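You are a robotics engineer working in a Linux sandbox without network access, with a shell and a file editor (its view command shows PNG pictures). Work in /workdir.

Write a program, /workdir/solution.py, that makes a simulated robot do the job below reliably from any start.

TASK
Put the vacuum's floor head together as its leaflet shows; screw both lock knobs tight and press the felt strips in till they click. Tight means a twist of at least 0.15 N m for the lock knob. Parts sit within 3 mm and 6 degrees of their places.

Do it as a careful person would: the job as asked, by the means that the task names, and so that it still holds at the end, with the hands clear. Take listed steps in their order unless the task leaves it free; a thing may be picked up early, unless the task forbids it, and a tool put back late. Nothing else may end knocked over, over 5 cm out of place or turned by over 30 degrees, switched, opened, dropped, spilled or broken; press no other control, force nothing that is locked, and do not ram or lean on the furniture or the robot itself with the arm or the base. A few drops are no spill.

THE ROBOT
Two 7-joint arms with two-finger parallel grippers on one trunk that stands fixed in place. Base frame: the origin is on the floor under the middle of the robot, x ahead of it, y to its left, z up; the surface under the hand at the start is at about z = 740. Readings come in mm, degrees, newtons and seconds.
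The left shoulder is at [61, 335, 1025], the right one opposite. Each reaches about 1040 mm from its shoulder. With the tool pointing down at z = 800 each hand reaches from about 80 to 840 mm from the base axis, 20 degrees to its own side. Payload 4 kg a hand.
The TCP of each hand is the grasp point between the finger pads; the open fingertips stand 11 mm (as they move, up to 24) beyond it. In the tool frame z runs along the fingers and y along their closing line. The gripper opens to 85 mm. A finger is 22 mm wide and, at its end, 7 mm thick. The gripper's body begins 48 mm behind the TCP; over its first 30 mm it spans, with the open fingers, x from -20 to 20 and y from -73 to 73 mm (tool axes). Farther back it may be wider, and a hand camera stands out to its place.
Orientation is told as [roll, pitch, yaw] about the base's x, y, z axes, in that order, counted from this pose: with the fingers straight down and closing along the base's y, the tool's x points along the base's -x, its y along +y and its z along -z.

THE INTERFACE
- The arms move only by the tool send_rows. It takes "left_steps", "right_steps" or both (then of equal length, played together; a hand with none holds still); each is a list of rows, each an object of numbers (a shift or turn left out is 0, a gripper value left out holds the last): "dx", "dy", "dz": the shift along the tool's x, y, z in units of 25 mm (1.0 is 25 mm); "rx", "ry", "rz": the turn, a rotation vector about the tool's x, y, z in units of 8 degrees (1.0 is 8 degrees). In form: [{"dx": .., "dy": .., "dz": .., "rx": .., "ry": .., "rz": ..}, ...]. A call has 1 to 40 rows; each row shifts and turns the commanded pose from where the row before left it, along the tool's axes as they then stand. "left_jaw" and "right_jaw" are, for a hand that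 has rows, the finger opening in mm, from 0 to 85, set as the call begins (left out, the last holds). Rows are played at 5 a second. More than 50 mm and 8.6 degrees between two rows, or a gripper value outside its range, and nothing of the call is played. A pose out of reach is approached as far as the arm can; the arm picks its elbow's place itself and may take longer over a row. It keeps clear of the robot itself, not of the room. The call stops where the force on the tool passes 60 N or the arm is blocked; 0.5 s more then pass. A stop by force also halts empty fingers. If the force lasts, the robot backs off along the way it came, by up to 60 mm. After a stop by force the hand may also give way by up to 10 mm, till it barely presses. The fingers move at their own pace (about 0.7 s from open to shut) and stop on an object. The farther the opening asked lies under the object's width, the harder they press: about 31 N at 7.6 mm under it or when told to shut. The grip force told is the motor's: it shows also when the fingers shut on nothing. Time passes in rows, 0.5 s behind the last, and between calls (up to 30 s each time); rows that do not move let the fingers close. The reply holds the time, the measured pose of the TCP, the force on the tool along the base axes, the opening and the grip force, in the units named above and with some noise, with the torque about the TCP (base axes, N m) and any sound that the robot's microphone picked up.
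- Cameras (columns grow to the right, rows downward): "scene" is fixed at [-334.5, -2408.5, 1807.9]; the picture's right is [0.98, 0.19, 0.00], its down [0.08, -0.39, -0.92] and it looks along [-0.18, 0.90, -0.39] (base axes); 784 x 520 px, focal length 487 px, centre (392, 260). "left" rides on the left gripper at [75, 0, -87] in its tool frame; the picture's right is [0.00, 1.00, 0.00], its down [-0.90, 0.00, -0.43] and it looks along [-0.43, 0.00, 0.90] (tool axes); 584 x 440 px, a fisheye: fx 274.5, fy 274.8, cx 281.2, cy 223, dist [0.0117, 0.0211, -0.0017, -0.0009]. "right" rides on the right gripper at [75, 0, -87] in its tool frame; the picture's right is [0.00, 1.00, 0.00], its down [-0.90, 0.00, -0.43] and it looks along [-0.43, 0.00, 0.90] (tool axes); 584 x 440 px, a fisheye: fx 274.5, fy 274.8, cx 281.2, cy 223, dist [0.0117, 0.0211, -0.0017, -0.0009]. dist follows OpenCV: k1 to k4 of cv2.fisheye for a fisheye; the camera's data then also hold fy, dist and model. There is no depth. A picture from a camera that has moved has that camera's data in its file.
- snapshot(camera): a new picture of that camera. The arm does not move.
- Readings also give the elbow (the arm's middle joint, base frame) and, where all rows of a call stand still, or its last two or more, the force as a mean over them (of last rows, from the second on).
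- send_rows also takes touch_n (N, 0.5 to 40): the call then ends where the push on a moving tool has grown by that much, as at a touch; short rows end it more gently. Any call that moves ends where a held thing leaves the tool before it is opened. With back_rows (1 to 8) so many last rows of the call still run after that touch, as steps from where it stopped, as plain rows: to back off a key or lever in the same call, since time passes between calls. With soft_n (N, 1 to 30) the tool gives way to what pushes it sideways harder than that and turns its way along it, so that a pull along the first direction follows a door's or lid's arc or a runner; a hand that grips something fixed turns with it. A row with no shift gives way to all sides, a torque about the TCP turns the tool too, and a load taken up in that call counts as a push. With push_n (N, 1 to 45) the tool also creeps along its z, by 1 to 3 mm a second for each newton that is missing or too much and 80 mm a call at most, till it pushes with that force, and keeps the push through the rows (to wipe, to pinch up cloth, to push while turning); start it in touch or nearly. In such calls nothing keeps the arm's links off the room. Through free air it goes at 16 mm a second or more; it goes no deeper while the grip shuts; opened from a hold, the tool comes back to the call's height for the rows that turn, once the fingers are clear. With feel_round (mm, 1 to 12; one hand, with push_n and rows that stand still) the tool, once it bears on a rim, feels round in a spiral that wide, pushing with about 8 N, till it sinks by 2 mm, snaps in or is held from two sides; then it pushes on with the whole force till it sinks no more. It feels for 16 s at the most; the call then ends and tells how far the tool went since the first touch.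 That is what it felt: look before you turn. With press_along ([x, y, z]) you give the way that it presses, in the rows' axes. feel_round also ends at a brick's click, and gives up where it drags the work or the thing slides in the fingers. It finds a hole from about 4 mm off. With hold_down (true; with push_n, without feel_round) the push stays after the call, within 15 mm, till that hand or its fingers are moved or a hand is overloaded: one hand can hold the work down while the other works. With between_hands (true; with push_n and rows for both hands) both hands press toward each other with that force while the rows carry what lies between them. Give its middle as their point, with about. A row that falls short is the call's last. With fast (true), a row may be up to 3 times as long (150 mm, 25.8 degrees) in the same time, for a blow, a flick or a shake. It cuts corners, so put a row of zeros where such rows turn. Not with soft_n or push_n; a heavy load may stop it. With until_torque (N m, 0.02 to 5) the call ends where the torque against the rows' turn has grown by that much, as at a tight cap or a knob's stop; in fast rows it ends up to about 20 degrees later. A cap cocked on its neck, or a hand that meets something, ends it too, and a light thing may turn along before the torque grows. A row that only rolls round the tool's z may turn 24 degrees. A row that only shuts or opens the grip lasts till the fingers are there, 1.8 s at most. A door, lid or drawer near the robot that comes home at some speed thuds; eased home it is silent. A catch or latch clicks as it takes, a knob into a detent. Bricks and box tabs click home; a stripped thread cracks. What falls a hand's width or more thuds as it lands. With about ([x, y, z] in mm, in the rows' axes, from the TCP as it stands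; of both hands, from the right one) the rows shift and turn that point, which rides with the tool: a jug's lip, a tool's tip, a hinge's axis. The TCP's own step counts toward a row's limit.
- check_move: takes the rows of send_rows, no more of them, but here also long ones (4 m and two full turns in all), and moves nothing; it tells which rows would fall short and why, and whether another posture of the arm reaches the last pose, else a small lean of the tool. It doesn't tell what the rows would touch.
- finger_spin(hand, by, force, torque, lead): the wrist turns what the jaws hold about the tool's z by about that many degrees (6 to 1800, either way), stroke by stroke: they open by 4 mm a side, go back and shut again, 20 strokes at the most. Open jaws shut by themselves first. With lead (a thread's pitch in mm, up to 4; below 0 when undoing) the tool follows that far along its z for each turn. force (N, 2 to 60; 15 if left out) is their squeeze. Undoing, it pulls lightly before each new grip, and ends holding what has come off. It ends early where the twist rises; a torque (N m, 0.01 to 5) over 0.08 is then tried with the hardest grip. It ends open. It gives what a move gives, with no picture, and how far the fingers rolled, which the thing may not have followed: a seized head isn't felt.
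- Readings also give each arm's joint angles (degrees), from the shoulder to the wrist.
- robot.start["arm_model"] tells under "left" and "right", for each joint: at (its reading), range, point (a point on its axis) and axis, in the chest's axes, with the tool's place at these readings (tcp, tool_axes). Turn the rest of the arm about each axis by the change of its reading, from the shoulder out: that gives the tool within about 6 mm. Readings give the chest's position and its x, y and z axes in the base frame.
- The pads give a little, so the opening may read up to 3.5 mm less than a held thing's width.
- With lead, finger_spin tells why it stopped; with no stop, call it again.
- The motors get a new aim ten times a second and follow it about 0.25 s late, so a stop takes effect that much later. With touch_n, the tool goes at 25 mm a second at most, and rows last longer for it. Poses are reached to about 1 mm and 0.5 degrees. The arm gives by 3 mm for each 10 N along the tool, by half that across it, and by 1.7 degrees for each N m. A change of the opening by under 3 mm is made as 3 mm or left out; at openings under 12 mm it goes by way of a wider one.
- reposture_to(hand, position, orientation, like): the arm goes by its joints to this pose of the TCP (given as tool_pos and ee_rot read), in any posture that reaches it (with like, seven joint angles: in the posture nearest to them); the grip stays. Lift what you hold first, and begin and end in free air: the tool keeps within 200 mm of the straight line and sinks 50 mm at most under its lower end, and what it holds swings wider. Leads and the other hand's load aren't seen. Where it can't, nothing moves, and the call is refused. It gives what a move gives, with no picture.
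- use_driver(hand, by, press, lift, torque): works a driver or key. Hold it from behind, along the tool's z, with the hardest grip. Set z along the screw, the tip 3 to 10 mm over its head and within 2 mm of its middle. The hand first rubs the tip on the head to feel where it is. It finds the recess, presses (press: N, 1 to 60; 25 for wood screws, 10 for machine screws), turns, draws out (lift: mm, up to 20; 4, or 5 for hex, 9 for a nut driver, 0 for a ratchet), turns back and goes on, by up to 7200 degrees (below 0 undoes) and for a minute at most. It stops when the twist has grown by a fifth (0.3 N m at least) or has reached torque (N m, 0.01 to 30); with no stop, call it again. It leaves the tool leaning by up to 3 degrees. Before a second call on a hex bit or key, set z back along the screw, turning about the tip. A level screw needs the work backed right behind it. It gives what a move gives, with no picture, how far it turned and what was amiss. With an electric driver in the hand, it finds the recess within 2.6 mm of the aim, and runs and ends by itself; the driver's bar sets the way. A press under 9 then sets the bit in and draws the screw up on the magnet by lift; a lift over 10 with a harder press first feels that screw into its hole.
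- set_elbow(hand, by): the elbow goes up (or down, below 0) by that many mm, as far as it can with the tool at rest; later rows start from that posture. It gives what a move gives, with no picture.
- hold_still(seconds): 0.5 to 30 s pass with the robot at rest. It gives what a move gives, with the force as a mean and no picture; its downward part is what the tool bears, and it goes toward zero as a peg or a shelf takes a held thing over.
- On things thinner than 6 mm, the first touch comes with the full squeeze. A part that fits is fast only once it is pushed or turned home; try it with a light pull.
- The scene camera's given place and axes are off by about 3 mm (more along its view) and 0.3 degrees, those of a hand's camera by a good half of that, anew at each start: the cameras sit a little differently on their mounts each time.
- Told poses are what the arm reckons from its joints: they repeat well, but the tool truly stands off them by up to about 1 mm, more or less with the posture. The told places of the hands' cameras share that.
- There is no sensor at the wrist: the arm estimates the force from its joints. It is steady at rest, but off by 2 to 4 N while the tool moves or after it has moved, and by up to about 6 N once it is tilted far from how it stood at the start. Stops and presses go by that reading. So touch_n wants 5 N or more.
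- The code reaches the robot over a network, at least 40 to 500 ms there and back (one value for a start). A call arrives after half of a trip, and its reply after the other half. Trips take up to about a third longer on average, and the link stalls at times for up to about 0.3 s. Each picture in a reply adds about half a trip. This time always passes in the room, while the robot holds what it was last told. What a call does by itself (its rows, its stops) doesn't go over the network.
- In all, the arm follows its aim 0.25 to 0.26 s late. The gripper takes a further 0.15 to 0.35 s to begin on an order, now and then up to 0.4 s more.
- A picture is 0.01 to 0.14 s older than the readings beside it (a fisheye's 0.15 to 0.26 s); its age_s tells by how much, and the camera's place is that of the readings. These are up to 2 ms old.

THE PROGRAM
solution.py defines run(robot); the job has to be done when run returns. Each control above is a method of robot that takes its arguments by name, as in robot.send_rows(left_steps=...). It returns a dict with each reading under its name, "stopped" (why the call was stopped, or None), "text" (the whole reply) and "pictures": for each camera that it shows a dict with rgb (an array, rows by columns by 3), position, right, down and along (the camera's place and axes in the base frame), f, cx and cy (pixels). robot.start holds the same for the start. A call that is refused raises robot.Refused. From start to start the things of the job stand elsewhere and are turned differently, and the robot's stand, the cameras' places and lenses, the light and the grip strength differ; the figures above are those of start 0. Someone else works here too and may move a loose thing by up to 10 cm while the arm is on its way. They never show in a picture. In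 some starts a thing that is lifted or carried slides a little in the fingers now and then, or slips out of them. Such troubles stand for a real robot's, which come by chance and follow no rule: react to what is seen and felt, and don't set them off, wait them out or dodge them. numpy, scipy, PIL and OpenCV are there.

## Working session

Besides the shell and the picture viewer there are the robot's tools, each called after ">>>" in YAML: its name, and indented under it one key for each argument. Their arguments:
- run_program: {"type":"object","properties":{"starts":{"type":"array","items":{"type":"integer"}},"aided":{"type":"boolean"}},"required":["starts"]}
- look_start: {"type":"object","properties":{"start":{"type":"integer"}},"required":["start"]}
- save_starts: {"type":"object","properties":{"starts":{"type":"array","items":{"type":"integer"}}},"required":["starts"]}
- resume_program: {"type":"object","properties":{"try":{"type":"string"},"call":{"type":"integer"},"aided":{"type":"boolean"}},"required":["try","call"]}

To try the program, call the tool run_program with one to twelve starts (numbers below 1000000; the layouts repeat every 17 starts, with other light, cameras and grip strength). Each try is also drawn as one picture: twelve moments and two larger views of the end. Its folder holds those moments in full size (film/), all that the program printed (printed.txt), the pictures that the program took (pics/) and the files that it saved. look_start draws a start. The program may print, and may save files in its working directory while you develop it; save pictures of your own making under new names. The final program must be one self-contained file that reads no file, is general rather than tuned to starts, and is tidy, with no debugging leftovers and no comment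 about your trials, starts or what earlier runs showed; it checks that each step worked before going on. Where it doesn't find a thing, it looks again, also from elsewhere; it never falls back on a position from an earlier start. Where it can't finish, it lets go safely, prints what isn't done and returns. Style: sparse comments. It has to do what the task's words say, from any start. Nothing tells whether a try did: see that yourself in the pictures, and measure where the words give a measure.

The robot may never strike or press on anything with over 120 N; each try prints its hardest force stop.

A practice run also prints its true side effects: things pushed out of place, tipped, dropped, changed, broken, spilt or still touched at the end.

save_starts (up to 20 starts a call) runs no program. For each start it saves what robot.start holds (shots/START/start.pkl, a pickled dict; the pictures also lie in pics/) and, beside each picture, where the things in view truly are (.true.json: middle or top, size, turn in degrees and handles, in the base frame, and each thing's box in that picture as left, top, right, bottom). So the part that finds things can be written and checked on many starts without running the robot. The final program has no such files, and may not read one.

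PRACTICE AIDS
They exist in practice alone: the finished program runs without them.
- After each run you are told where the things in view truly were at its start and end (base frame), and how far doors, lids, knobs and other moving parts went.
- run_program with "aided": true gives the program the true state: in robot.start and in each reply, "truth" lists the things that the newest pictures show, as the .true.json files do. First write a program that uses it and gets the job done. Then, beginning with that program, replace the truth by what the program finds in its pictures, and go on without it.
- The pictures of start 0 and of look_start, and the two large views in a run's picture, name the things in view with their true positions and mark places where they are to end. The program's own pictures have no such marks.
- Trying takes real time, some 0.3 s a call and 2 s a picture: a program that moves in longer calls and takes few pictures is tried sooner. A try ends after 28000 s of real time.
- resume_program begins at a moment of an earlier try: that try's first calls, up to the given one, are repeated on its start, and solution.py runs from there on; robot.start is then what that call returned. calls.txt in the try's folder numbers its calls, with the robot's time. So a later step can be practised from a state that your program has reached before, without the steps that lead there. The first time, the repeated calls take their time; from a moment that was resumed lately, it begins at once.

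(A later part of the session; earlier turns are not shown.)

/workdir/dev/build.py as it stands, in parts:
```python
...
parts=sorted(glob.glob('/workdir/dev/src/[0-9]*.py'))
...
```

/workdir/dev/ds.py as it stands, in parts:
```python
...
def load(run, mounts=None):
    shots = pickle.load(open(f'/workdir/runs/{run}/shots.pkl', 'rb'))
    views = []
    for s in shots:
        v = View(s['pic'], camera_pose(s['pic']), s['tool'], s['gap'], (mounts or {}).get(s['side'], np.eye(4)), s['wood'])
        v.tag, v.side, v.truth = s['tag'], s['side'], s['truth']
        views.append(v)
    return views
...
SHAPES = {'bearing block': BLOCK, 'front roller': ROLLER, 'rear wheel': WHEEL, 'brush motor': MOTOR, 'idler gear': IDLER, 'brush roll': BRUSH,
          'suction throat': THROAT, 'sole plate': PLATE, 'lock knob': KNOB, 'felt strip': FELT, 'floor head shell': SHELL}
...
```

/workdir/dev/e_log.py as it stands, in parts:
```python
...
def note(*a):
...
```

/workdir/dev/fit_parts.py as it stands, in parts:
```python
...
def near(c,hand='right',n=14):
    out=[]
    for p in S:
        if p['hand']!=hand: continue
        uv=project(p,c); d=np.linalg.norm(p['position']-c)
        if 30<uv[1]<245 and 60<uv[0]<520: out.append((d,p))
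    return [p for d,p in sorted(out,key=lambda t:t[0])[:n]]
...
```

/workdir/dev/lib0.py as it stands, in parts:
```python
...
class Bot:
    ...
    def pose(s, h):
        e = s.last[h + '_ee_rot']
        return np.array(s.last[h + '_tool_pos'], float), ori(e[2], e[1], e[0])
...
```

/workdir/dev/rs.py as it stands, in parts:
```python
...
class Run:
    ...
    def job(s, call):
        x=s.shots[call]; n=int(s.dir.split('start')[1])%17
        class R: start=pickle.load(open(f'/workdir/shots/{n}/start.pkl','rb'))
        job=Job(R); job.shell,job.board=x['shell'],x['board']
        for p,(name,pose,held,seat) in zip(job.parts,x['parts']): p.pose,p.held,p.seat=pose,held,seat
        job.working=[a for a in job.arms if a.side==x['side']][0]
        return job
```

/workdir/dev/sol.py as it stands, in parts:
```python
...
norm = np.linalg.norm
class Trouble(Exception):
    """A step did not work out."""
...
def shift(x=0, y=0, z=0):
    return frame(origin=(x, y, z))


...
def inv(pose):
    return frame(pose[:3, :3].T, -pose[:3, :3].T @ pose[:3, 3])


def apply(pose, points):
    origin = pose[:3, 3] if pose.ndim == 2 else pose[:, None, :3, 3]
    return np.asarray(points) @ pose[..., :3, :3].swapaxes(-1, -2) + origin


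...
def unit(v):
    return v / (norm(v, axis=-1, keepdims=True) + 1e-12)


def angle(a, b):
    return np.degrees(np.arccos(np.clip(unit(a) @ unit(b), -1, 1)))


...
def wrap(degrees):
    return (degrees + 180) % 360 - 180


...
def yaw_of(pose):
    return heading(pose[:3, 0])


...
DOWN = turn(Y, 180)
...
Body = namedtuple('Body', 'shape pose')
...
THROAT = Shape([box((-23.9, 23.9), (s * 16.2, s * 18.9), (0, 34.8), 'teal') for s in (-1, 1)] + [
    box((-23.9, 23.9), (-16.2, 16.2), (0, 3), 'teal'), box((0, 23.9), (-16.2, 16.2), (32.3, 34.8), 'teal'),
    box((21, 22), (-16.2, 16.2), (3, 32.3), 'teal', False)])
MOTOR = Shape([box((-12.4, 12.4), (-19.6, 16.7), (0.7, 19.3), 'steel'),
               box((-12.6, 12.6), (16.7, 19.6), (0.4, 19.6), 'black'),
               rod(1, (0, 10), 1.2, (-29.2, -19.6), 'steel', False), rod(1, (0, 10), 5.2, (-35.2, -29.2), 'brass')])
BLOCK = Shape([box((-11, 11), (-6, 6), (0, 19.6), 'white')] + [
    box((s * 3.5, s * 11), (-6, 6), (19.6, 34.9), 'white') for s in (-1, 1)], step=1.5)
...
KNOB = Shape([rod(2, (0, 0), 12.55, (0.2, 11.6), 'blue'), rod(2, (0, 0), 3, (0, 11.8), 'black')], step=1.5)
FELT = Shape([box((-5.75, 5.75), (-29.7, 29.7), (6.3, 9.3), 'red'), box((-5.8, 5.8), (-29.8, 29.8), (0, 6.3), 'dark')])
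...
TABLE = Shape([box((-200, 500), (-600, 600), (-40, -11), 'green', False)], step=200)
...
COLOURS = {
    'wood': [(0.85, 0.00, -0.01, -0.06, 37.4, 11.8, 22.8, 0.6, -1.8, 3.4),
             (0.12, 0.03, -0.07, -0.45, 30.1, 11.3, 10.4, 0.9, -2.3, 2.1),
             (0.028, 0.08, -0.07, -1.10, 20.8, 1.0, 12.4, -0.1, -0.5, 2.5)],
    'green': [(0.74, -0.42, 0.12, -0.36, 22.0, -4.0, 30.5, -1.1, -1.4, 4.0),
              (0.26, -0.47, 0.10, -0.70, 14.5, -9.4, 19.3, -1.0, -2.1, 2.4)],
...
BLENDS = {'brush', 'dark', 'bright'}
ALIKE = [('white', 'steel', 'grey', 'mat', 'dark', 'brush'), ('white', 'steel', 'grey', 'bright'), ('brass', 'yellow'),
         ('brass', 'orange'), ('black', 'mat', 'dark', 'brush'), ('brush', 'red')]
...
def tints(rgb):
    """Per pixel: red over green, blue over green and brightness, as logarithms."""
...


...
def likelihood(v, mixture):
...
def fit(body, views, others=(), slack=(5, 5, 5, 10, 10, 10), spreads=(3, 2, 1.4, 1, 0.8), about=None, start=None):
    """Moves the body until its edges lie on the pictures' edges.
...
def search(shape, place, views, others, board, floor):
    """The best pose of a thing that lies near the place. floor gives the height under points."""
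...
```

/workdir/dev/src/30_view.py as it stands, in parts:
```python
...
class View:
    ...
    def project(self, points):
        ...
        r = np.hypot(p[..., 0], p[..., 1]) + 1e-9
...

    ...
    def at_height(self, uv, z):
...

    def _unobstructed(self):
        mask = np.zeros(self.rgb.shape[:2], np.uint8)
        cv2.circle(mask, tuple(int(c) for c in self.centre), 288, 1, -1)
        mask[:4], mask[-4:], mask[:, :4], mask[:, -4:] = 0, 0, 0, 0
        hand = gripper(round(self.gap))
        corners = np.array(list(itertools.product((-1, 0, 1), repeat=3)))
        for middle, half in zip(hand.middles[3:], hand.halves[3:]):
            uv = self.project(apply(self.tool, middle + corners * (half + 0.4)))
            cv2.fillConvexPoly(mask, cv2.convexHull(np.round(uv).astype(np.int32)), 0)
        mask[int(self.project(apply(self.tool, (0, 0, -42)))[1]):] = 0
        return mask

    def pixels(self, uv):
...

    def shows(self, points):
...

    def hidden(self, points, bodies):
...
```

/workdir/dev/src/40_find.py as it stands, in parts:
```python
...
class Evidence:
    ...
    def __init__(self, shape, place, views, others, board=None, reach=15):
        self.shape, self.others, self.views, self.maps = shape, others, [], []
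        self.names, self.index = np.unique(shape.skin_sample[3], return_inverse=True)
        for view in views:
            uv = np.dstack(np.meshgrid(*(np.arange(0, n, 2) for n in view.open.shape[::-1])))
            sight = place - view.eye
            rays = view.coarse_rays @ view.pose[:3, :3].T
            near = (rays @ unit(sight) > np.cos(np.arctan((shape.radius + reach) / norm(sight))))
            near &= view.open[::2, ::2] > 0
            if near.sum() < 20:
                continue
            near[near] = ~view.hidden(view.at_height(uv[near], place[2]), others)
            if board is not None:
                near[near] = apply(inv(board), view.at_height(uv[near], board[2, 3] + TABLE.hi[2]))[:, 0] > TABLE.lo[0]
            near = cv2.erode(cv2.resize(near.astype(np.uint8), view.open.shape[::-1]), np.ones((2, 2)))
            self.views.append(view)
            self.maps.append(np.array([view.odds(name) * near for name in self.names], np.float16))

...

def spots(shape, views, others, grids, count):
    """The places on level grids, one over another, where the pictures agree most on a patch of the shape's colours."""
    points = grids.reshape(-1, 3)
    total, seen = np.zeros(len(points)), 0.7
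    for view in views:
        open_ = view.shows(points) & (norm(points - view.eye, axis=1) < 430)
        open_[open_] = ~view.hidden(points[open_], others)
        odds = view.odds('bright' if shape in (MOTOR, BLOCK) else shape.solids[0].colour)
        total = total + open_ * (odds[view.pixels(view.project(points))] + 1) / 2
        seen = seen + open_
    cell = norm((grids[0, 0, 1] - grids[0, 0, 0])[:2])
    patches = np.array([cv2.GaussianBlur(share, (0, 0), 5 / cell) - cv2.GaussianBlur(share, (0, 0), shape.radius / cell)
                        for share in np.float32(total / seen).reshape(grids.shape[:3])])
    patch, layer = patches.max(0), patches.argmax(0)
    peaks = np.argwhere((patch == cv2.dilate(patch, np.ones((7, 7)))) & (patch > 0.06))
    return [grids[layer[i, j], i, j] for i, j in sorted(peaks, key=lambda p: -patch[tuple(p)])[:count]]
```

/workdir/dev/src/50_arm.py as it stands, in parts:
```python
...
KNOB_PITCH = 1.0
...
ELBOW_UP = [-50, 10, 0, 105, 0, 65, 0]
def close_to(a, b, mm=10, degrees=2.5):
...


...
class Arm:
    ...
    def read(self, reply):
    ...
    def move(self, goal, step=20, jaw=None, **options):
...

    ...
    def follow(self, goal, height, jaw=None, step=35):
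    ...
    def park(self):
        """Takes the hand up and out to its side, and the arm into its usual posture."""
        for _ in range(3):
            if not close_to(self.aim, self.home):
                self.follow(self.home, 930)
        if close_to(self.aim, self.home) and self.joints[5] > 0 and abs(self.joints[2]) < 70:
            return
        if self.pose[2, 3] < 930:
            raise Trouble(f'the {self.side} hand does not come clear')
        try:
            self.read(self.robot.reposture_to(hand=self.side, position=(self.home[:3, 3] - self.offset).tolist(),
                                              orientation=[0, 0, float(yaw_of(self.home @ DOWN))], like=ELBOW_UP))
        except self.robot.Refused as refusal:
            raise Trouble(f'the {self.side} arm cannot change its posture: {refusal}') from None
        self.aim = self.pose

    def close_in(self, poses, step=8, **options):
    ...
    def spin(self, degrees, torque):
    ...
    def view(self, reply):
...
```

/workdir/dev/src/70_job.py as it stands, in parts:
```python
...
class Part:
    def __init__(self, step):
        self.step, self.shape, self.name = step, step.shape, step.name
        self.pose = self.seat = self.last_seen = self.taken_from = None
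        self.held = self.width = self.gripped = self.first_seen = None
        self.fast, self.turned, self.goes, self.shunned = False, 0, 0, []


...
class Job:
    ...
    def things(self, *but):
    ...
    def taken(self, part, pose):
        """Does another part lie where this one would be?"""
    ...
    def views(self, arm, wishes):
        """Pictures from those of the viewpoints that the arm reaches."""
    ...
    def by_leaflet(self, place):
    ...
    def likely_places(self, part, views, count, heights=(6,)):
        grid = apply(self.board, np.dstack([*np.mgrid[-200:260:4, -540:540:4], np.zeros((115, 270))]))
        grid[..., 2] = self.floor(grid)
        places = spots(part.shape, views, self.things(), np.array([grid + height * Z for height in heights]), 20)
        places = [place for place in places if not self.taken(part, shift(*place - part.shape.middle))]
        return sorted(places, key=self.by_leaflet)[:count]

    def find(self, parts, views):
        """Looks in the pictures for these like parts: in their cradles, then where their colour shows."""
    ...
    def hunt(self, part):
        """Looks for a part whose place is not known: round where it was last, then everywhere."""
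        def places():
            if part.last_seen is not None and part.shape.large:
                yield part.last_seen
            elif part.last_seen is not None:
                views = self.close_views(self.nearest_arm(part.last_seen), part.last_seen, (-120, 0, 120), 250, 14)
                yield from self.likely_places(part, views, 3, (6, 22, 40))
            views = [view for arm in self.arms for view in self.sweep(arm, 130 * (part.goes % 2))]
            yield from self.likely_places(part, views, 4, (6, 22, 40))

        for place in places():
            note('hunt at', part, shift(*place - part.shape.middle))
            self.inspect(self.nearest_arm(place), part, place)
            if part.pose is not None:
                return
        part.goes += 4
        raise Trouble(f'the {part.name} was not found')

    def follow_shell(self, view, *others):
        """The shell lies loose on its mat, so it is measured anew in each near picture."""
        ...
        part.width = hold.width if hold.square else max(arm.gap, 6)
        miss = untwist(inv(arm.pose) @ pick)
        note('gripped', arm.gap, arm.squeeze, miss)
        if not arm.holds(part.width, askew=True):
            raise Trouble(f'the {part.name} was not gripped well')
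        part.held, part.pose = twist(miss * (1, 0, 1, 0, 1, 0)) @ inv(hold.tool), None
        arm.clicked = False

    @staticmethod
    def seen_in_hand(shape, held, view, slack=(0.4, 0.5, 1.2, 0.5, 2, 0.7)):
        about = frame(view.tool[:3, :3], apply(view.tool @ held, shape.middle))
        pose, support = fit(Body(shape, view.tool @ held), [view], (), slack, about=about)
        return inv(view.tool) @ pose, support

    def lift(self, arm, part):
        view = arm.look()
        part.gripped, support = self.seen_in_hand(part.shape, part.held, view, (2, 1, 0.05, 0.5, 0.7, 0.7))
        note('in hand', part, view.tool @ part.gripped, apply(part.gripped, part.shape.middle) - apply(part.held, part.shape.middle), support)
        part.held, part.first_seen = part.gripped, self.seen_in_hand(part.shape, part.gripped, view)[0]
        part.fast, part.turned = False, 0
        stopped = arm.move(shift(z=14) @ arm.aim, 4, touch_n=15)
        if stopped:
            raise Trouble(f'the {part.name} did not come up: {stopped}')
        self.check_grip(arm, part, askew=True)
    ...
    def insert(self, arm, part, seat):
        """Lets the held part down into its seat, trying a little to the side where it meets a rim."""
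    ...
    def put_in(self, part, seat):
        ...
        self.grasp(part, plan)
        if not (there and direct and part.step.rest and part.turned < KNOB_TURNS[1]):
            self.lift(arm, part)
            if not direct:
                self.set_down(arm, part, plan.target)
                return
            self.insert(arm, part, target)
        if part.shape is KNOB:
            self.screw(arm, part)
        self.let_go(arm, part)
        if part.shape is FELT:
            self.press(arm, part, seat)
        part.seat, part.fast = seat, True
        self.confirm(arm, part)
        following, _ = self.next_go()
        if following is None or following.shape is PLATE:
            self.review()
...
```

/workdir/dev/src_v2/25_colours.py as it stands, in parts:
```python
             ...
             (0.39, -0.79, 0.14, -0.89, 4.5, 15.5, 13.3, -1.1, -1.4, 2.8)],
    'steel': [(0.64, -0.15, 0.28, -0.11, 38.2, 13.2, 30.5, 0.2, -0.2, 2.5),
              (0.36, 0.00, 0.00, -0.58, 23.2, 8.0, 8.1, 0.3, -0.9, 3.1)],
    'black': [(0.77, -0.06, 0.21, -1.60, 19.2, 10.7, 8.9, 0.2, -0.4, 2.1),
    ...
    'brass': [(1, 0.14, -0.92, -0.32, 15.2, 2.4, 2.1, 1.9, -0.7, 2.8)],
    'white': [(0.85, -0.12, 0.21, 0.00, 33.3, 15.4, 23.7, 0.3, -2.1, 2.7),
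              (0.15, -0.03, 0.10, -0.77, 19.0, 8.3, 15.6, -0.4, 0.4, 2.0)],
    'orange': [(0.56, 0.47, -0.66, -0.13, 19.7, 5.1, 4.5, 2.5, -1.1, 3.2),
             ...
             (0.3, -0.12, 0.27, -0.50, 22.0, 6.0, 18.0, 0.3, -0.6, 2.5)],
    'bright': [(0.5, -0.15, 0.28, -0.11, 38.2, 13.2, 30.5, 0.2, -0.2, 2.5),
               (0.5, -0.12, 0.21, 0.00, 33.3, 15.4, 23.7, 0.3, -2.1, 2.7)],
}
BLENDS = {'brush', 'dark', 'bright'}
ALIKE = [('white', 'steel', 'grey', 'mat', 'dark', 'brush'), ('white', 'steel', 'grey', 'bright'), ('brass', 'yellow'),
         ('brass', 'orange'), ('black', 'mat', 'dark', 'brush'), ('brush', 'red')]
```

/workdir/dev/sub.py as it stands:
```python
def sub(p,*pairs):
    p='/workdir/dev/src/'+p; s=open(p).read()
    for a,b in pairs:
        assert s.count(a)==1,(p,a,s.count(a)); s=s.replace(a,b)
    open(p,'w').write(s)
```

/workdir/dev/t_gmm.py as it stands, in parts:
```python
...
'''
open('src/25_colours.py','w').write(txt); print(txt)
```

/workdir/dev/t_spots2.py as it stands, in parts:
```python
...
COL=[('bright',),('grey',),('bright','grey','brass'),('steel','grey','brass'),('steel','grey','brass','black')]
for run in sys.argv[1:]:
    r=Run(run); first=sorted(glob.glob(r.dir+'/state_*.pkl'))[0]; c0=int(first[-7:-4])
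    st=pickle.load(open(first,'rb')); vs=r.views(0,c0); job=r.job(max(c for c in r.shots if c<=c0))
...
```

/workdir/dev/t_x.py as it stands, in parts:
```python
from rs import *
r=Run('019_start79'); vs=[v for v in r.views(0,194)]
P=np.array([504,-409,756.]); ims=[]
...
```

```bash
cd /workdir/dev; cp -r src src_v3; python3 - <<'EOF'
from sub import sub
sub('25_colours.py',("""    'bright': [(0.5, -0.15, 0.28, -0.11, 38.2, 13.2, 30.5, 0.2, -0.2, 2.5),
               (0.5, -0.12, 0.21, 0.00, 33.3, 15.4, 23.7, 0.3, -2.1, 2.7)],
""",""),
("BLENDS = {'brush', 'dark', 'bright'}","BLENDS = {'brush', 'dark'}"),
("""ALIKE = [('white', 'steel', 'grey', 'mat', 'dark', 'brush'), ('white', 'steel', 'grey', 'bright'), ('brass', 'yellow'),
         ('brass', 'orange'), ('black', 'mat', 'dark', 'brush'), ('brush', 'red')]""",
"""ALIKE = [('white', 'steel', 'grey', 'mat', 'dark', 'brush'), ('black', 'mat', 'dark', 'brush'), ('brush', 'red'),
         ('brass', 'yellow'), ('brass', 'orange')]"""))
sub('30_view.py',("""    def _unobstructed(self):""","""    def over_table(self, uv, board):
        \"\"\"Do the rays of these pixels meet the table, and not pass its front edge?\"\"\"
        return apply(inv(board), self.at_height(uv, board[2, 3] + TABLE.hi[2]))[:, 0] > TABLE.lo[0] + 6

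    def _unobstructed(self):"""))
sub('40_find.py',("""                near[near] = apply(inv(board), view.at_height(uv[near], board[2, 3] + TABLE.hi[2]))[:, 0] > TABLE.lo[0]
""","""                near[near] = view.over_table(uv[near], board)
"""),
("def spots(shape, views, others, grids, count):","def spots(shape, views, others, grids, count, board=None):"),
("""    points = grids.reshape(-1, 3)
""","""    points, colours = grids.reshape(-1, 3), ('steel', 'grey', 'brass') if shape is MOTOR else [shape.solids[0].colour]
"""),
("""        open_ = view.shows(points) & (norm(points - view.eye, axis=1) < 430)
        open_[open_] = ~view.hidden(points[open_], others)
        odds = view.odds('bright' if shape in (MOTOR, BLOCK) else shape.solids[0].colour)
        total = total + open_ * (odds[view.pixels(view.project(points))] + 1) / 2
""","""        uv, open_ = view.project(points), view.shows(points) & (norm(points - view.eye, axis=1) < 430)
        open_[open_] = ~view.hidden(points[open_], others)
        if board is not None:
            open_ &= view.over_table(uv, board)
        odds = np.max([view.odds(colour) for colour in colours], axis=0)
        total = total + open_ * (odds[view.pixels(uv)] + 1) / 2
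"""))
sub('70_job.py',
("""        self.fast, self.turned, self.goes, self.shunned = False, 0, 0, []
""","""        self.fast, self.turned, self.goes, self.shunned, self.sought_at = False, 0, 0, [], []
"""),
("""        places = spots(part.shape, views, self.things(), np.array([grid + height * Z for height in heights]), 20)
        places = [place for place in places if not self.taken(part, shift(*place - part.shape.middle))]
        return sorted(places, key=self.by_leaflet)[:count]
""","""        places = spots(part.shape, views, self.things(), np.array([grid + z * Z for z in heights]), 20, self.board)
        places = [place for place in places if not self.taken(part, shift(*place - part.shape.middle))]
        return sorted(places, key=lambda place: 2 * self.by_leaflet(place) + sum(
            norm((place - tried)[:2]) < 15 for tried in part.sought_at) // 2)[:count]
"""),
("""            if part.pose is not None:
                return
        part.goes += 4
""","""            if part.pose is not None:
                part.sought_at = []
                return
            part.sought_at.append(place)
        part.goes += 4
"""),
("""    @staticmethod
    def screw(arm, part):
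        \"\"\"Turns the knob down its stud until it is tight; one that jams early is undone and started again.\"\"\"
        for _ in range(8):
            rolled, stopped = arm.spin(1800, 0.22)
            part.turned += rolled
            note('spin', rolled, stopped, arm.pose[:3, 3])
""","""    def screw(self, arm, part, seat):
        \"\"\"Turns the knob down its stud until it is tight; one that jams early is undone and started again.\"\"\"
        lowest = (self.shell @ seat @ inv(part.held))[2, 3]
        highest = arm.pose[2, 3] + part.turned / 360 * KNOB_PITCH
        for _ in range(10):
            rolled, stopped = arm.spin(720, 0.22)
            part.turned += rolled
            note('spin', rolled, stopped, arm.pose[:3, 3], max(lowest, highest - part.turned / 360 * KNOB_PITCH))
            height = max(lowest, highest - part.turned / 360 * KNOB_PITCH)
            arm.move(shift(z=min(0, height - arm.pose[2, 3])) @ arm.aim, 1, touch_n=8)
"""),
("self.screw(arm, part)","self.screw(arm, part, seat)"))
sub('50_arm.py',
("""        if close_to(self.aim, self.home) and self.joints[5] > 0 and abs(self.joints[2]) < 70:
            return
        if self.pose[2, 3] < 930:
            raise Trouble(f'the {self.side} hand does not come clear')
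        try:
            self.read(self.robot.reposture_to(hand=self.side, position=(self.home[:3, 3] - self.offset).tolist(),
                                              orientation=[0, 0, float(yaw_of(self.home @ DOWN))], like=ELBOW_UP))
        except self.robot.Refused as refusal:
            raise Trouble(f'the {self.side} arm cannot change its posture: {refusal}') from None
        self.aim = self.pose
""","""        usual = close_to(self.aim, self.home) and self.joints[5] > 0 and abs(self.joints[2]) < 70
        if not usual and self.pose[2, 3] > 930 and self.reposture():
            self.follow(self.home, 930)
        if not close_to(self.aim, self.home, 80, 90):
            raise Trouble(f'the {self.side} hand does not come clear')

    def reposture(self):
        for yaw, (x, y, z) in itertools.product((230, 150, 300), ((280, 600, 1030), (480, 380, 1080), (450, 650, 1000))):
            with suppress(self.robot.Refused):
                self.read(self.robot.reposture_to(hand=self.side, position=[x, self.out * y, z],
                                                  orientation=[0, 0, wrap(self.out * yaw)], like=ELBOW_UP))
                self.aim = self.pose
                return True
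        return False
"""))
EOF
python3 build.py e_log.py; cat > /tmp/t.py <<'EOF'
import sys; sys.path.insert(0,'/workdir/dev')
from rs import *
sol.note=lambda *a: print(a[0], apply(a[2],a[1].shape.middle), angle(a[2][:3,2],Z), a[3])
r=Run('019_start79'); st=pickle.load(open(r.dir+'/state_106.pkl','rb')); job=r.job(max(c for c in r.shots if c<=106))
vs=[v for v in r.views(0,106) if not np.allclose(v.shot['mount'],np.eye(4))]
job.shell,job.board=st['shell'],st['board']
for p,q in zip(job.parts,st['parts']): p.pose=None if p.shape in (MOTOR,BLOCK) else q['pose']
job.find([job.parts[1]],vs); print(job.parts[1].pose is not None); job.find(job.parts[3:5],vs)
EOF
python3 /tmp/t.py
```

```text
candidate [453.72 -70.62 774.97] 82.85470973116381 (np.float64(0.004744160167195008), np.float64(0.3607207742264293), np.float64(17.661486079524526))
candidate [ 504.33 -409.31  756.25] 24.561874967776156 (np.float64(0.08643520128257255), np.float64(0.7166214136354583), np.float64(2268.6734874660706))
candidate [507.39 380.51 772.9 ] 89.82423218161934 (np.float64(0.1100252161203461), np.float64(0.4112992249459013), np.float64(-414.7969330871525))
candidate [708.04 125.92 750.45] 41.264834722141714 (np.float64(-0.18638499702657393), np.float64(0.292017851544888), np.float64(-1218.4252630178503))
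True
candidate [451.97 -71.2  767.4 ] 0.05646445392800513 (np.float64(0.7115802027027301), np.float64(0.7555172242360878), np.float64(1748.8104119788845))
candidate [508.25 376.97 766.19] 0.02799956740544105 (np.float64(0.7392109951941506), np.float64(0.6788839574179748), np.float64(1197.172077462815))
```

```bash
cd /workdir/runs; grep -h "searched\|refined" 014_*/log.txt 018_*/log.txt 019_*/log.txt | python3 -c "
import sys,re,collections,numpy as np
d=collections.defaultdict(list)
for l in sys.stdin:
    m=re.search(r'(searched|refined) (\w+ \w+) .*err\[(.*?)\].*tilt (\d+)/(\d+).*\((\S+) (\S+) (\S+)\)',l)
    if m and np.linalg.norm([float(x) for x in m[3].split()])<5: d[m[2],int(m[5])>3].append((float(m[6]),float(m[7])))
for k in sorted(d):
    a=np.array(d[k]); print(k,len(a),'colour',np.percentile(a[:,0],[0,10,50]).round(2),'edges',np.percentile(a[:,1],[0,10,50]).round(2), 'sum min %.2f'%(a[:,1]+.5*a[:,0]).min())
"
```

```text
('bearing block', False) 52 colour [0.14 0.38 0.71] edges [0.58 0.63 0.73] sum min 0.82
('bearing block', True) 54 colour [0.66 0.67 0.86] edges [0.72 0.75 0.82] sum min 1.06
('brush motor', False) 37 colour [0.56 0.65 0.72] edges [0.52 0.58 0.65] sum min 0.86
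('brush motor', True) 15 colour [0.33 0.39 0.53] edges [0.52 0.61 0.63] sum min 0.80
('brush roll', True) 33 colour [0.71 0.83 0.86] edges [0.42 0.55 0.66] sum min 0.83
('felt strip', False) 41 colour [0.73 0.75 0.81] edges [0.69 0.77 0.83] sum min 1.08
('felt strip', True) 46 colour [0.16 0.4  0.54] edges [0.53 0.78 0.82] sum min 0.88
('front roller', True) 42 colour [0.82 0.85 0.87] edges [0.66 0.68 0.74] sum min 1.09
('idler gear', True) 31 colour [0.66 0.7  0.74] edges [0.53 0.56 0.66] sum min 0.87
('lock knob', False) 47 colour [0.48 0.61 0.67] edges [0.64 0.67 0.74] sum min 0.98
('lock knob', True) 26 colour [0.59 0.61 0.68] edges [0.55 0.64 0.7 ] sum min 0.92
('rear wheel', True) 58 colour [0.49 0.56 0.66] edges [0.61 0.66 0.7 ] sum min 0.91
('sole plate', False) 20 colour [0.81 0.89 0.92] edges [0.77 0.79 0.84] sum min 1.20
('suction throat', False) 31 colour [0.57 0.7  0.83] edges [0.44 0.72 0.81] sum min 0.83
('suction throat', True) 12 colour [0.88 0.89 0.92] edges [0.69 0.69 0.74] sum min 1.14
```

```bash
cd /workdir/dev; cat t_gmm.py | head -60; cat > t_col2.py <<'EOF'
from rs import *
import collections
out=collections.defaultdict(list)
for run in sys.argv[2:]:
    r=Run(run); calls=sorted(r.shots); done=set()
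    for i,c in enumerate(calls):
        x=r.shots[c]
        for k,(name,pose,held,seat) in enumerate(x['parts']):
            if pose is None or seat is not None: continue
            shape=SHAPES[name]; mid=apply(pose,shape.middle)
            if shape not in (MOTOR,BLOCK,FELT,KNOB,THROAT): continue
            if norm(x['told'][:3,3]-mid)>215: continue
            ts=[t for t in x['truth'] if t['name']==name and norm(np.array(t['centre'])-mid)<4.5]
            if not ts: continue
            v=r.view(c); job=r.job(c); part=job.parts[k]
            others=job.things(part)
            p2,sup=fit(Body(shape,pose),[v],others,(2,2,.3,1,1,3))
            if sup<.5: continue
            pts=apply(p2,shape.skin); n=shape.normals@p2[:3,:3].T
            from scipy.spatial import cKDTree
            inner=cKDTree(shape.edge_points).query(shape.skin)[0]>1.2
            ok=inner&((unit(v.eye-pts)*n).sum(1)>.3)&v.shows(pts)&~v.hidden(pts+.3*n,others+[Body(shape,p2)])
            t=(tints(v.rgb)-v.wood)[v.pixels(v.project(pts[ok]))]
            for col in set(shape.colours[ok]):
                out[col].append((run,c,t[shape.colours[ok]==col]))
pickle.dump(dict(out),open(sys.argv[1],'wb'))
EOF
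export OMP_NUM_THREADS=1; (python3 t_col2.py /tmp/c1.pkl $(cd ../runs; ls -d 018_* 014_start5*) > /tmp/o1 2>&1 & python3 t_col2.py /tmp/c2.pkl $(cd ../runs; ls -d 019_* 014_start6*) > /tmp/o2 2>&1; wait); tail -3 /tmp/o1 /tmp/o2
```

```text
from ds import *
from collections import defaultdict
S=pickle.load(open('samples.pkl','rb'))
C=defaultdict(list)
rng=np.random.default_rng(0)
for (n,c),x in S.items():
    c=str(c)
    if (n,c) in (('lock knob','black'),('sole plate','black')): continue
    if c=='steel' and n!='brush motor': x=x[rng.permutation(len(x))[:500]]
    if n=='near2': x=x[:2000]
    C[c].append(x[rng.permutation(len(x))[:6000]])
K=dict(wood=3,green=2,mat=1,grey=2,purple=2,teal=2,steel=2,black=2,brass=1,white=2,orange=2,yellow=2,blue=2,red=2,brush=3)
def em(x,k):
    best=None
    for trial in range(6):
        mu=x[rng.permutation(len(x))[:k]].copy(); cov=np.array([np.cov(x.T)]*k); w=np.ones(k)/k
        for it in range(50):
            ll=np.stack([w[j]*np.exp(-.5*np.einsum('ni,ij,nj->n',x-mu[j],np.linalg.inv(cov[j]),x-mu[j]))/np.sqrt(np.linalg.det(cov[j])) for j in range(k)],1)
            tot=ll.sum(1)+0.05
            r=ll/tot[:,None]
            w=r.sum(0)/r.sum()
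            for j in range(k):
                mu[j]=r[:,j]@x/r[:,j].sum(); d=x-mu[j]; cov[j]=(d*r[:,j:j+1]).T@d/r[:,j].sum()+np.diag([.018,.018,.13])**2
        sc=np.log(tot).mean()
        if best is None or sc>best[0]: best=(sc,w,mu,cov)
    return best
lines=[]
for c,k in K.items():
    sc,w,mu,cov=em(np.vstack(C[c]).astype(float),k)
    rows=[]
    for j in np.argsort(-w):
        L=np.linalg.cholesky(np.linalg.inv(cov[j]*1.2))
        rows.append('('+', '.join([f'{w[j]:.2g}' if k>1 else '1']+[f'{m:.2f}'.replace('-0.00','0.00') for m in mu[j]]+[f'{m:.1f}'.replace('-0.0','0.0') for m in L[np.tril_indices(3)]])+')')
    head=f"    '{c}': ["
    lines.append(head+(',\n'+' '*len(head)).join(rows)+'],')
txt="# Colours as Gaussian mixtures over tints less the board's tint: weight, mean and whitening matrix\n\nCOLOURS = {\n"+'\n'.join(lines)+'''
}
ALIKE = [('white', 'steel', 'grey'), ('grey', 'mat'), ('brass', 'yellow'), ('brass', 'orange'), ('black', 'mat'),
         ('brush', 'black', 'mat'), ('brush', 'red'), ('brush', 'white', 'steel', 'grey')]


'''
open('src/25_colours.py','w').write(txt); print(txt)tail: option used in invalid context -- 3
```

```bash
cd /workdir/dev; cat /tmp/o1 /tmp/o2 | tail -5; cat > /tmp/t.py <<'EOF'
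import sys; sys.path.insert(0,'/workdir/dev')
from ds import *
import collections
D=collections.defaultdict(list)
for f in ('/tmp/c1.pkl','/tmp/c2.pkl'):
    for k,v in pickle.load(open(f,'rb')).items(): D[str(k)]+=v
def odds(x,name,COL):
    v=np.float32(x)[None]
    fits={c:likelihood(v,m) for c,m in COL.items()}
    alike={c for g in ALIKE if name in g for c in g}|{name}
    rival=np.max([f for c,f in fits.items() if c not in alike|BLENDS],axis=0)
    return np.tanh(np.log(fits[name]/(rival+.01))/3)[0]
rng=np.random.default_rng(0)
def em(x,k):
    best=None
    for trial in range(6):
        mu=x[rng.permutation(len(x))[:k]].copy(); cov=np.array([np.cov(x.T)]*k); w=np.ones(k)/k
        for it in range(60):
            ll=np.stack([w[j]*np.exp(-.5*np.einsum('ni,ij,nj->n',x-mu[j],np.linalg.inv(cov[j]),x-mu[j]))/np.sqrt(np.linalg.det(cov[j])) for j in range(k)],1)
            tot=ll.sum(1)+0.05; r=ll/tot[:,None]; w=r.sum(0)/r.sum()
            for j in range(k):
                mu[j]=r[:,j]@x/r[:,j].sum(); d=x-mu[j]; cov[j]=(d*r[:,j:j+1]).T@d/r[:,j].sum()+np.diag([.018,.018,.13])**2
        sc=np.log(tot).mean()
        if best is None or sc>best[0]: best=(sc,w,mu,cov)
    sc,w,mu,cov=best
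    return [(round(w[j],2),*mu[j].round(2),*np.linalg.cholesky(np.linalg.inv(cov[j]*1.2))[np.tril_indices(3)].round(1)) for j in np.argsort(-w)]
for name,k in (('steel',3),('white',3),('dark',3),('teal',2),('blue',2),('red',2),('brass',1),('black',2)):
    sets=[t for _,_,t in D[name] if len(t)>5]
    m=[odds(t,name,COLOURS).mean() for t in sets]
    x=np.vstack([t[rng.permutation(len(t))[:60]] for t in sets]).astype(float)
    new=em(x,k); m2=[odds(t,name,dict(COLOURS,**{name:new})).mean() for t in sets]
    print(name,len(sets),'old',np.percentile(m,[0,5,20,50]),'new',np.percentile(m2,[0,5,20,50]))
    if name in('steel','white','dark'):
        for row in new: print('    ',tuple(float(a) for a in row))
EOF
python3 /tmp/t.py
```

```text
    r=Run(run); calls=sorted(r.shots); done=set()
  File "/workdir/dev/rs.py", line 8, in __init__
    s.dir=f'/workdir/runs/{run}'; s.shots={x['call']:x for x in pickle.load(open(s.dir+'/shots.pkl','rb'))}
                                                                            ~~~~^^^^^^^^^^^^^^^^^^^^^^^^^
FileNotFoundError: [Errno 2] No such file or directory: '/workdir/runs/014_start67/shots.pkl'Traceback (most recent call last):
  File "/tmp/t.py", line 6, in <module>
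    for k,v in pickle.load(open(f,'rb')).items(): D[str(k)]+=v
                           ~~~~^^^^^^^^
FileNotFoundError: [Errno 2] No such file or directory: '/tmp/c1.pkl'
```

```bash
cd /workdir/dev; L=$(cd ../runs; ls 014_*/shots.pkl 018_*/shots.pkl 019_*/shots.pkl | cut -d/ -f1); export OMP_NUM_THREADS=1; (python3 t_col2.py /tmp/c1.pkl $(echo "$L" | awk 'NR%2') > /tmp/o1 2>&1 & python3 t_col2.py /tmp/c2.pkl $(echo "$L" | awk 'NR%2==0') > /tmp/o2 2>&1; wait); cat /tmp/o1 /tmp/o2 | tail -5; python3 /tmp/t.py
```

```text
steel 143 old [0.08 0.28 0.51 0.76] new [0.09 0.28 0.51 0.79]
     (0.82, -0.15, 0.29, -0.19, 36.0, 11.5, 29.3, -0.1, -0.4, 2.5)
     (0.15, -0.02, 0.04, -0.63, 23.9, 8.6, 6.1, 0.6, -0.6, 3.0)
     (0.04, -0.28, 0.18, -0.83, 9.8, -6.9, 9.2, -0.5, -1.6, 2.7)
white 394 old [-0.61 -0.07  0.41  0.8 ] new [-0.53  0.1   0.51  0.83]
     (0.77, -0.14, 0.24, -0.01, 31.5, 16.0, 20.7, -0.2, -1.8, 2.4)
     (0.18, -0.04, 0.09, -0.57, 25.0, 9.5, 13.3, 0.4, -0.8, 2.7)
     (0.06, -0.15, 0.25, -0.72, 16.2, -1.8, 9.2, 1.4, -0.4, 2.0)
dark 233 old [-1.   -0.9  -0.73 -0.23] new [-0.33  0.11  0.39  0.6 ]
     (0.44, -0.04, 0.28, -0.93, 7.3, -1.4, 20.5, -0.6, -0.3, 2.3)
     (0.36, 0.22, 0.13, -1.68, 4.0, 1.9, 7.7, -0.9, 0.1, 1.8)
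     (0.2, 0.08, -0.06, -1.36, 18.9, 5.9, 10.4, 0.4, -1.3, 1.9)
teal 112 old [0.33 0.59 0.8  0.94] new [0.63 0.71 0.86 0.95]
blue 598 old [-0.1   0.65  0.76  0.88] new [-0.03  0.66  0.77  0.89]
red 417 old [0.35 0.83 0.97 0.99] new [0.24 0.85 0.98 0.99]
brass 140 old [0.21 0.33 0.71 0.98] new [0.11 0.33 0.78 0.98]
black 139 old [-0.84 -0.49 -0.1   0.35] new [-0.73 -0.28  0.11  0.55]
```

```bash
cd /workdir/dev; python3 - <<'EOF'
from sub import sub
sub('25_colours.py',("""    'steel': [(0.64, -0.15, 0.28, -0.11, 38.2, 13.2, 30.5, 0.2, -0.2, 2.5),
              (0.36, 0.00, 0.00, -0.58, 23.2, 8.0, 8.1, 0.3, -0.9, 3.1)],""",
"""    'steel': [(0.5, -0.15, 0.28, -0.11, 38.2, 13.2, 30.5, 0.2, -0.2, 2.5),
              (0.25, -0.18, 0.33, -0.42, 30.0, 11.5, 23.0, 0.0, -0.5, 3.5),
              (0.25, -0.01, 0.02, -0.60, 23.2, 8.0, 7.0, 0.4, -0.8, 3.1)],"""),
("""    'white': [(0.85, -0.12, 0.21, 0.00, 33.3, 15.4, 23.7, 0.3, -2.1, 2.7),
              (0.15, -0.03, 0.10, -0.77, 19.0, 8.3, 15.6, -0.4, 0.4, 2.0)],""",
"""    'white': [(0.8, -0.14, 0.24, -0.01, 31.5, 16.0, 20.7, -0.2, -1.8, 2.4),
              (0.2, -0.04, 0.10, -0.65, 22.0, 9.0, 14.0, 0.0, -0.3, 2.3)],"""))
EOF
python3 build.py e_log.py; cat > /tmp/t.py <<'EOF'
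import sys; sys.path.insert(0,'/workdir/dev')
from rs import *
for run in sys.argv[1:]:
    r=Run(run); first=sorted(glob.glob(r.dir+'/state_*.pkl'))[0]; c0=int(first[-7:-4])
    st=pickle.load(open(first,'rb')); job=r.job(max(c for c in r.shots if c<=c0))
    vs=[v for v in r.views(0,c0) if not np.allclose(v.shot['mount'],np.eye(4))]
    truth=[t for v in vs for t in v.shot['truth']]
    def err(part,pose): return min([norm(apply(pose,part.shape.middle)-t['centre']) for t in truth if t['name']==part.name],default=-1)
    sol.note=lambda *a: print(' | %s %.0f c%.2f e%.2f'%(a[1].name[-5:],err(a[1],a[2]),*a[3][:2]),end='')
    job.shell,job.board=st['shell'],st['board']
    for p,q in zip(job.parts,st['parts']): p.pose=None if p.shape in (MOTOR,BLOCK) else q['pose']
    print(run,end='')
    job.find([job.parts[1]],vs); job.find(job.parts[3:5],vs); print(' =>',[round(err(p,p.pose)) if p.pose is not None else None for p in [job.parts[1]]+job.parts[3:5]],flush=True)
EOF
export OMP_NUM_THREADS=1; (python3 /tmp/t.py $(cd ../runs; ls -d 018_*) > /tmp/o1 2>&1 & python3 /tmp/t.py $(cd ../runs; ls -d 019_*) > /tmp/o2 2>&1; wait); cat /tmp/o1 /tmp/o2
```

```text
018_start68 | motor 2 c0.38 e0.74 | motor 363 c-0.07 e0.33 | motor 340 c0.34 e0.28 | motor 314 c-0.06 e0.37 | block 3 c0.69 e0.79 | block 3 c0.63 e0.75 => [2, 3, 3]
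018_start69 | motor 415 c0.04 e0.44 | motor 1 c0.69 e0.68 | block 1 c0.76 e0.73 | block 1 c0.78 e0.73 => [1, 1, 1]
018_start70 | motor 445 c0.27 e0.48 | motor 2 c0.76 e0.67 | block 1 c0.76 e0.76 | block 1 c0.83 e0.76 => [2, 1, 1]
018_start74 => [None, None, None]
018_start76 => [None, None, None]
018_start77 | motor 1 c0.63 e0.67 | block 2 c0.54 e0.73 | block 1 c0.33 e0.75 | block 582 c-0.60 e0.39 | block 582 c-0.43 e0.38 | block 582 c-0.46 e0.42 => [1, 2, 1]
018_start81 | motor 1 c0.65 e0.74 | block 2 c0.77 e0.77 | block 2 c0.80 e0.84 => [1, 2, 2]
018_start84 | motor 2 c0.78 e0.67 | block 2 c0.77 e0.72 | block 2 c0.68 e0.70 => [2, 2, 2]
019_start71 | motor 1 c0.64 e0.74 | block 2 c0.75 e0.65 | block 1 c0.72 e0.76 => [1, 2, 1]
019_start72 | motor 1 c0.67 e0.62 | block 1 c0.75 e0.78 | block 1 c0.79 e0.83 => [1, 1, 1]
019_start73 | motor 1 c0.65 e0.72 | block 2 c0.79 e0.78 | block 1 c0.87 e0.77 => [1, 2, 1]
019_start78 | motor 1 c0.62 e0.61 | block 2 c0.60 e0.85 | block 1 c0.45 e0.76 => [1, 2, 1]
019_start79 | motor 342 c-0.01 e0.36 | motor 1 c0.27 e0.72 | motor 790 c0.06 e0.41 | motor 572 c0.07 e0.34 | block 1 c0.70 e0.76 | block 0 c0.77 e0.68 => [1, 1, 0]
019_start82 | motor 418 c-0.21 e0.23 | motor 648 c-0.20 e0.40 | motor 1 c0.47 e0.81 | block 1 c0.79 e0.72 | block 1 c0.68 e0.81 => [1, 1, 1]
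019_start83 | motor 362 c-0.07 e0.26 | motor 1 c0.67 e0.72 | block 1 c0.80 e0.70 | block 1 c0.89 e0.78 => [1, 1, 1]
019_start91 | motor 2 c0.73 e0.74 | block 2 c0.81 e0.78 | block 2 c0.69 e0.74 => [2, 2, 2]
```

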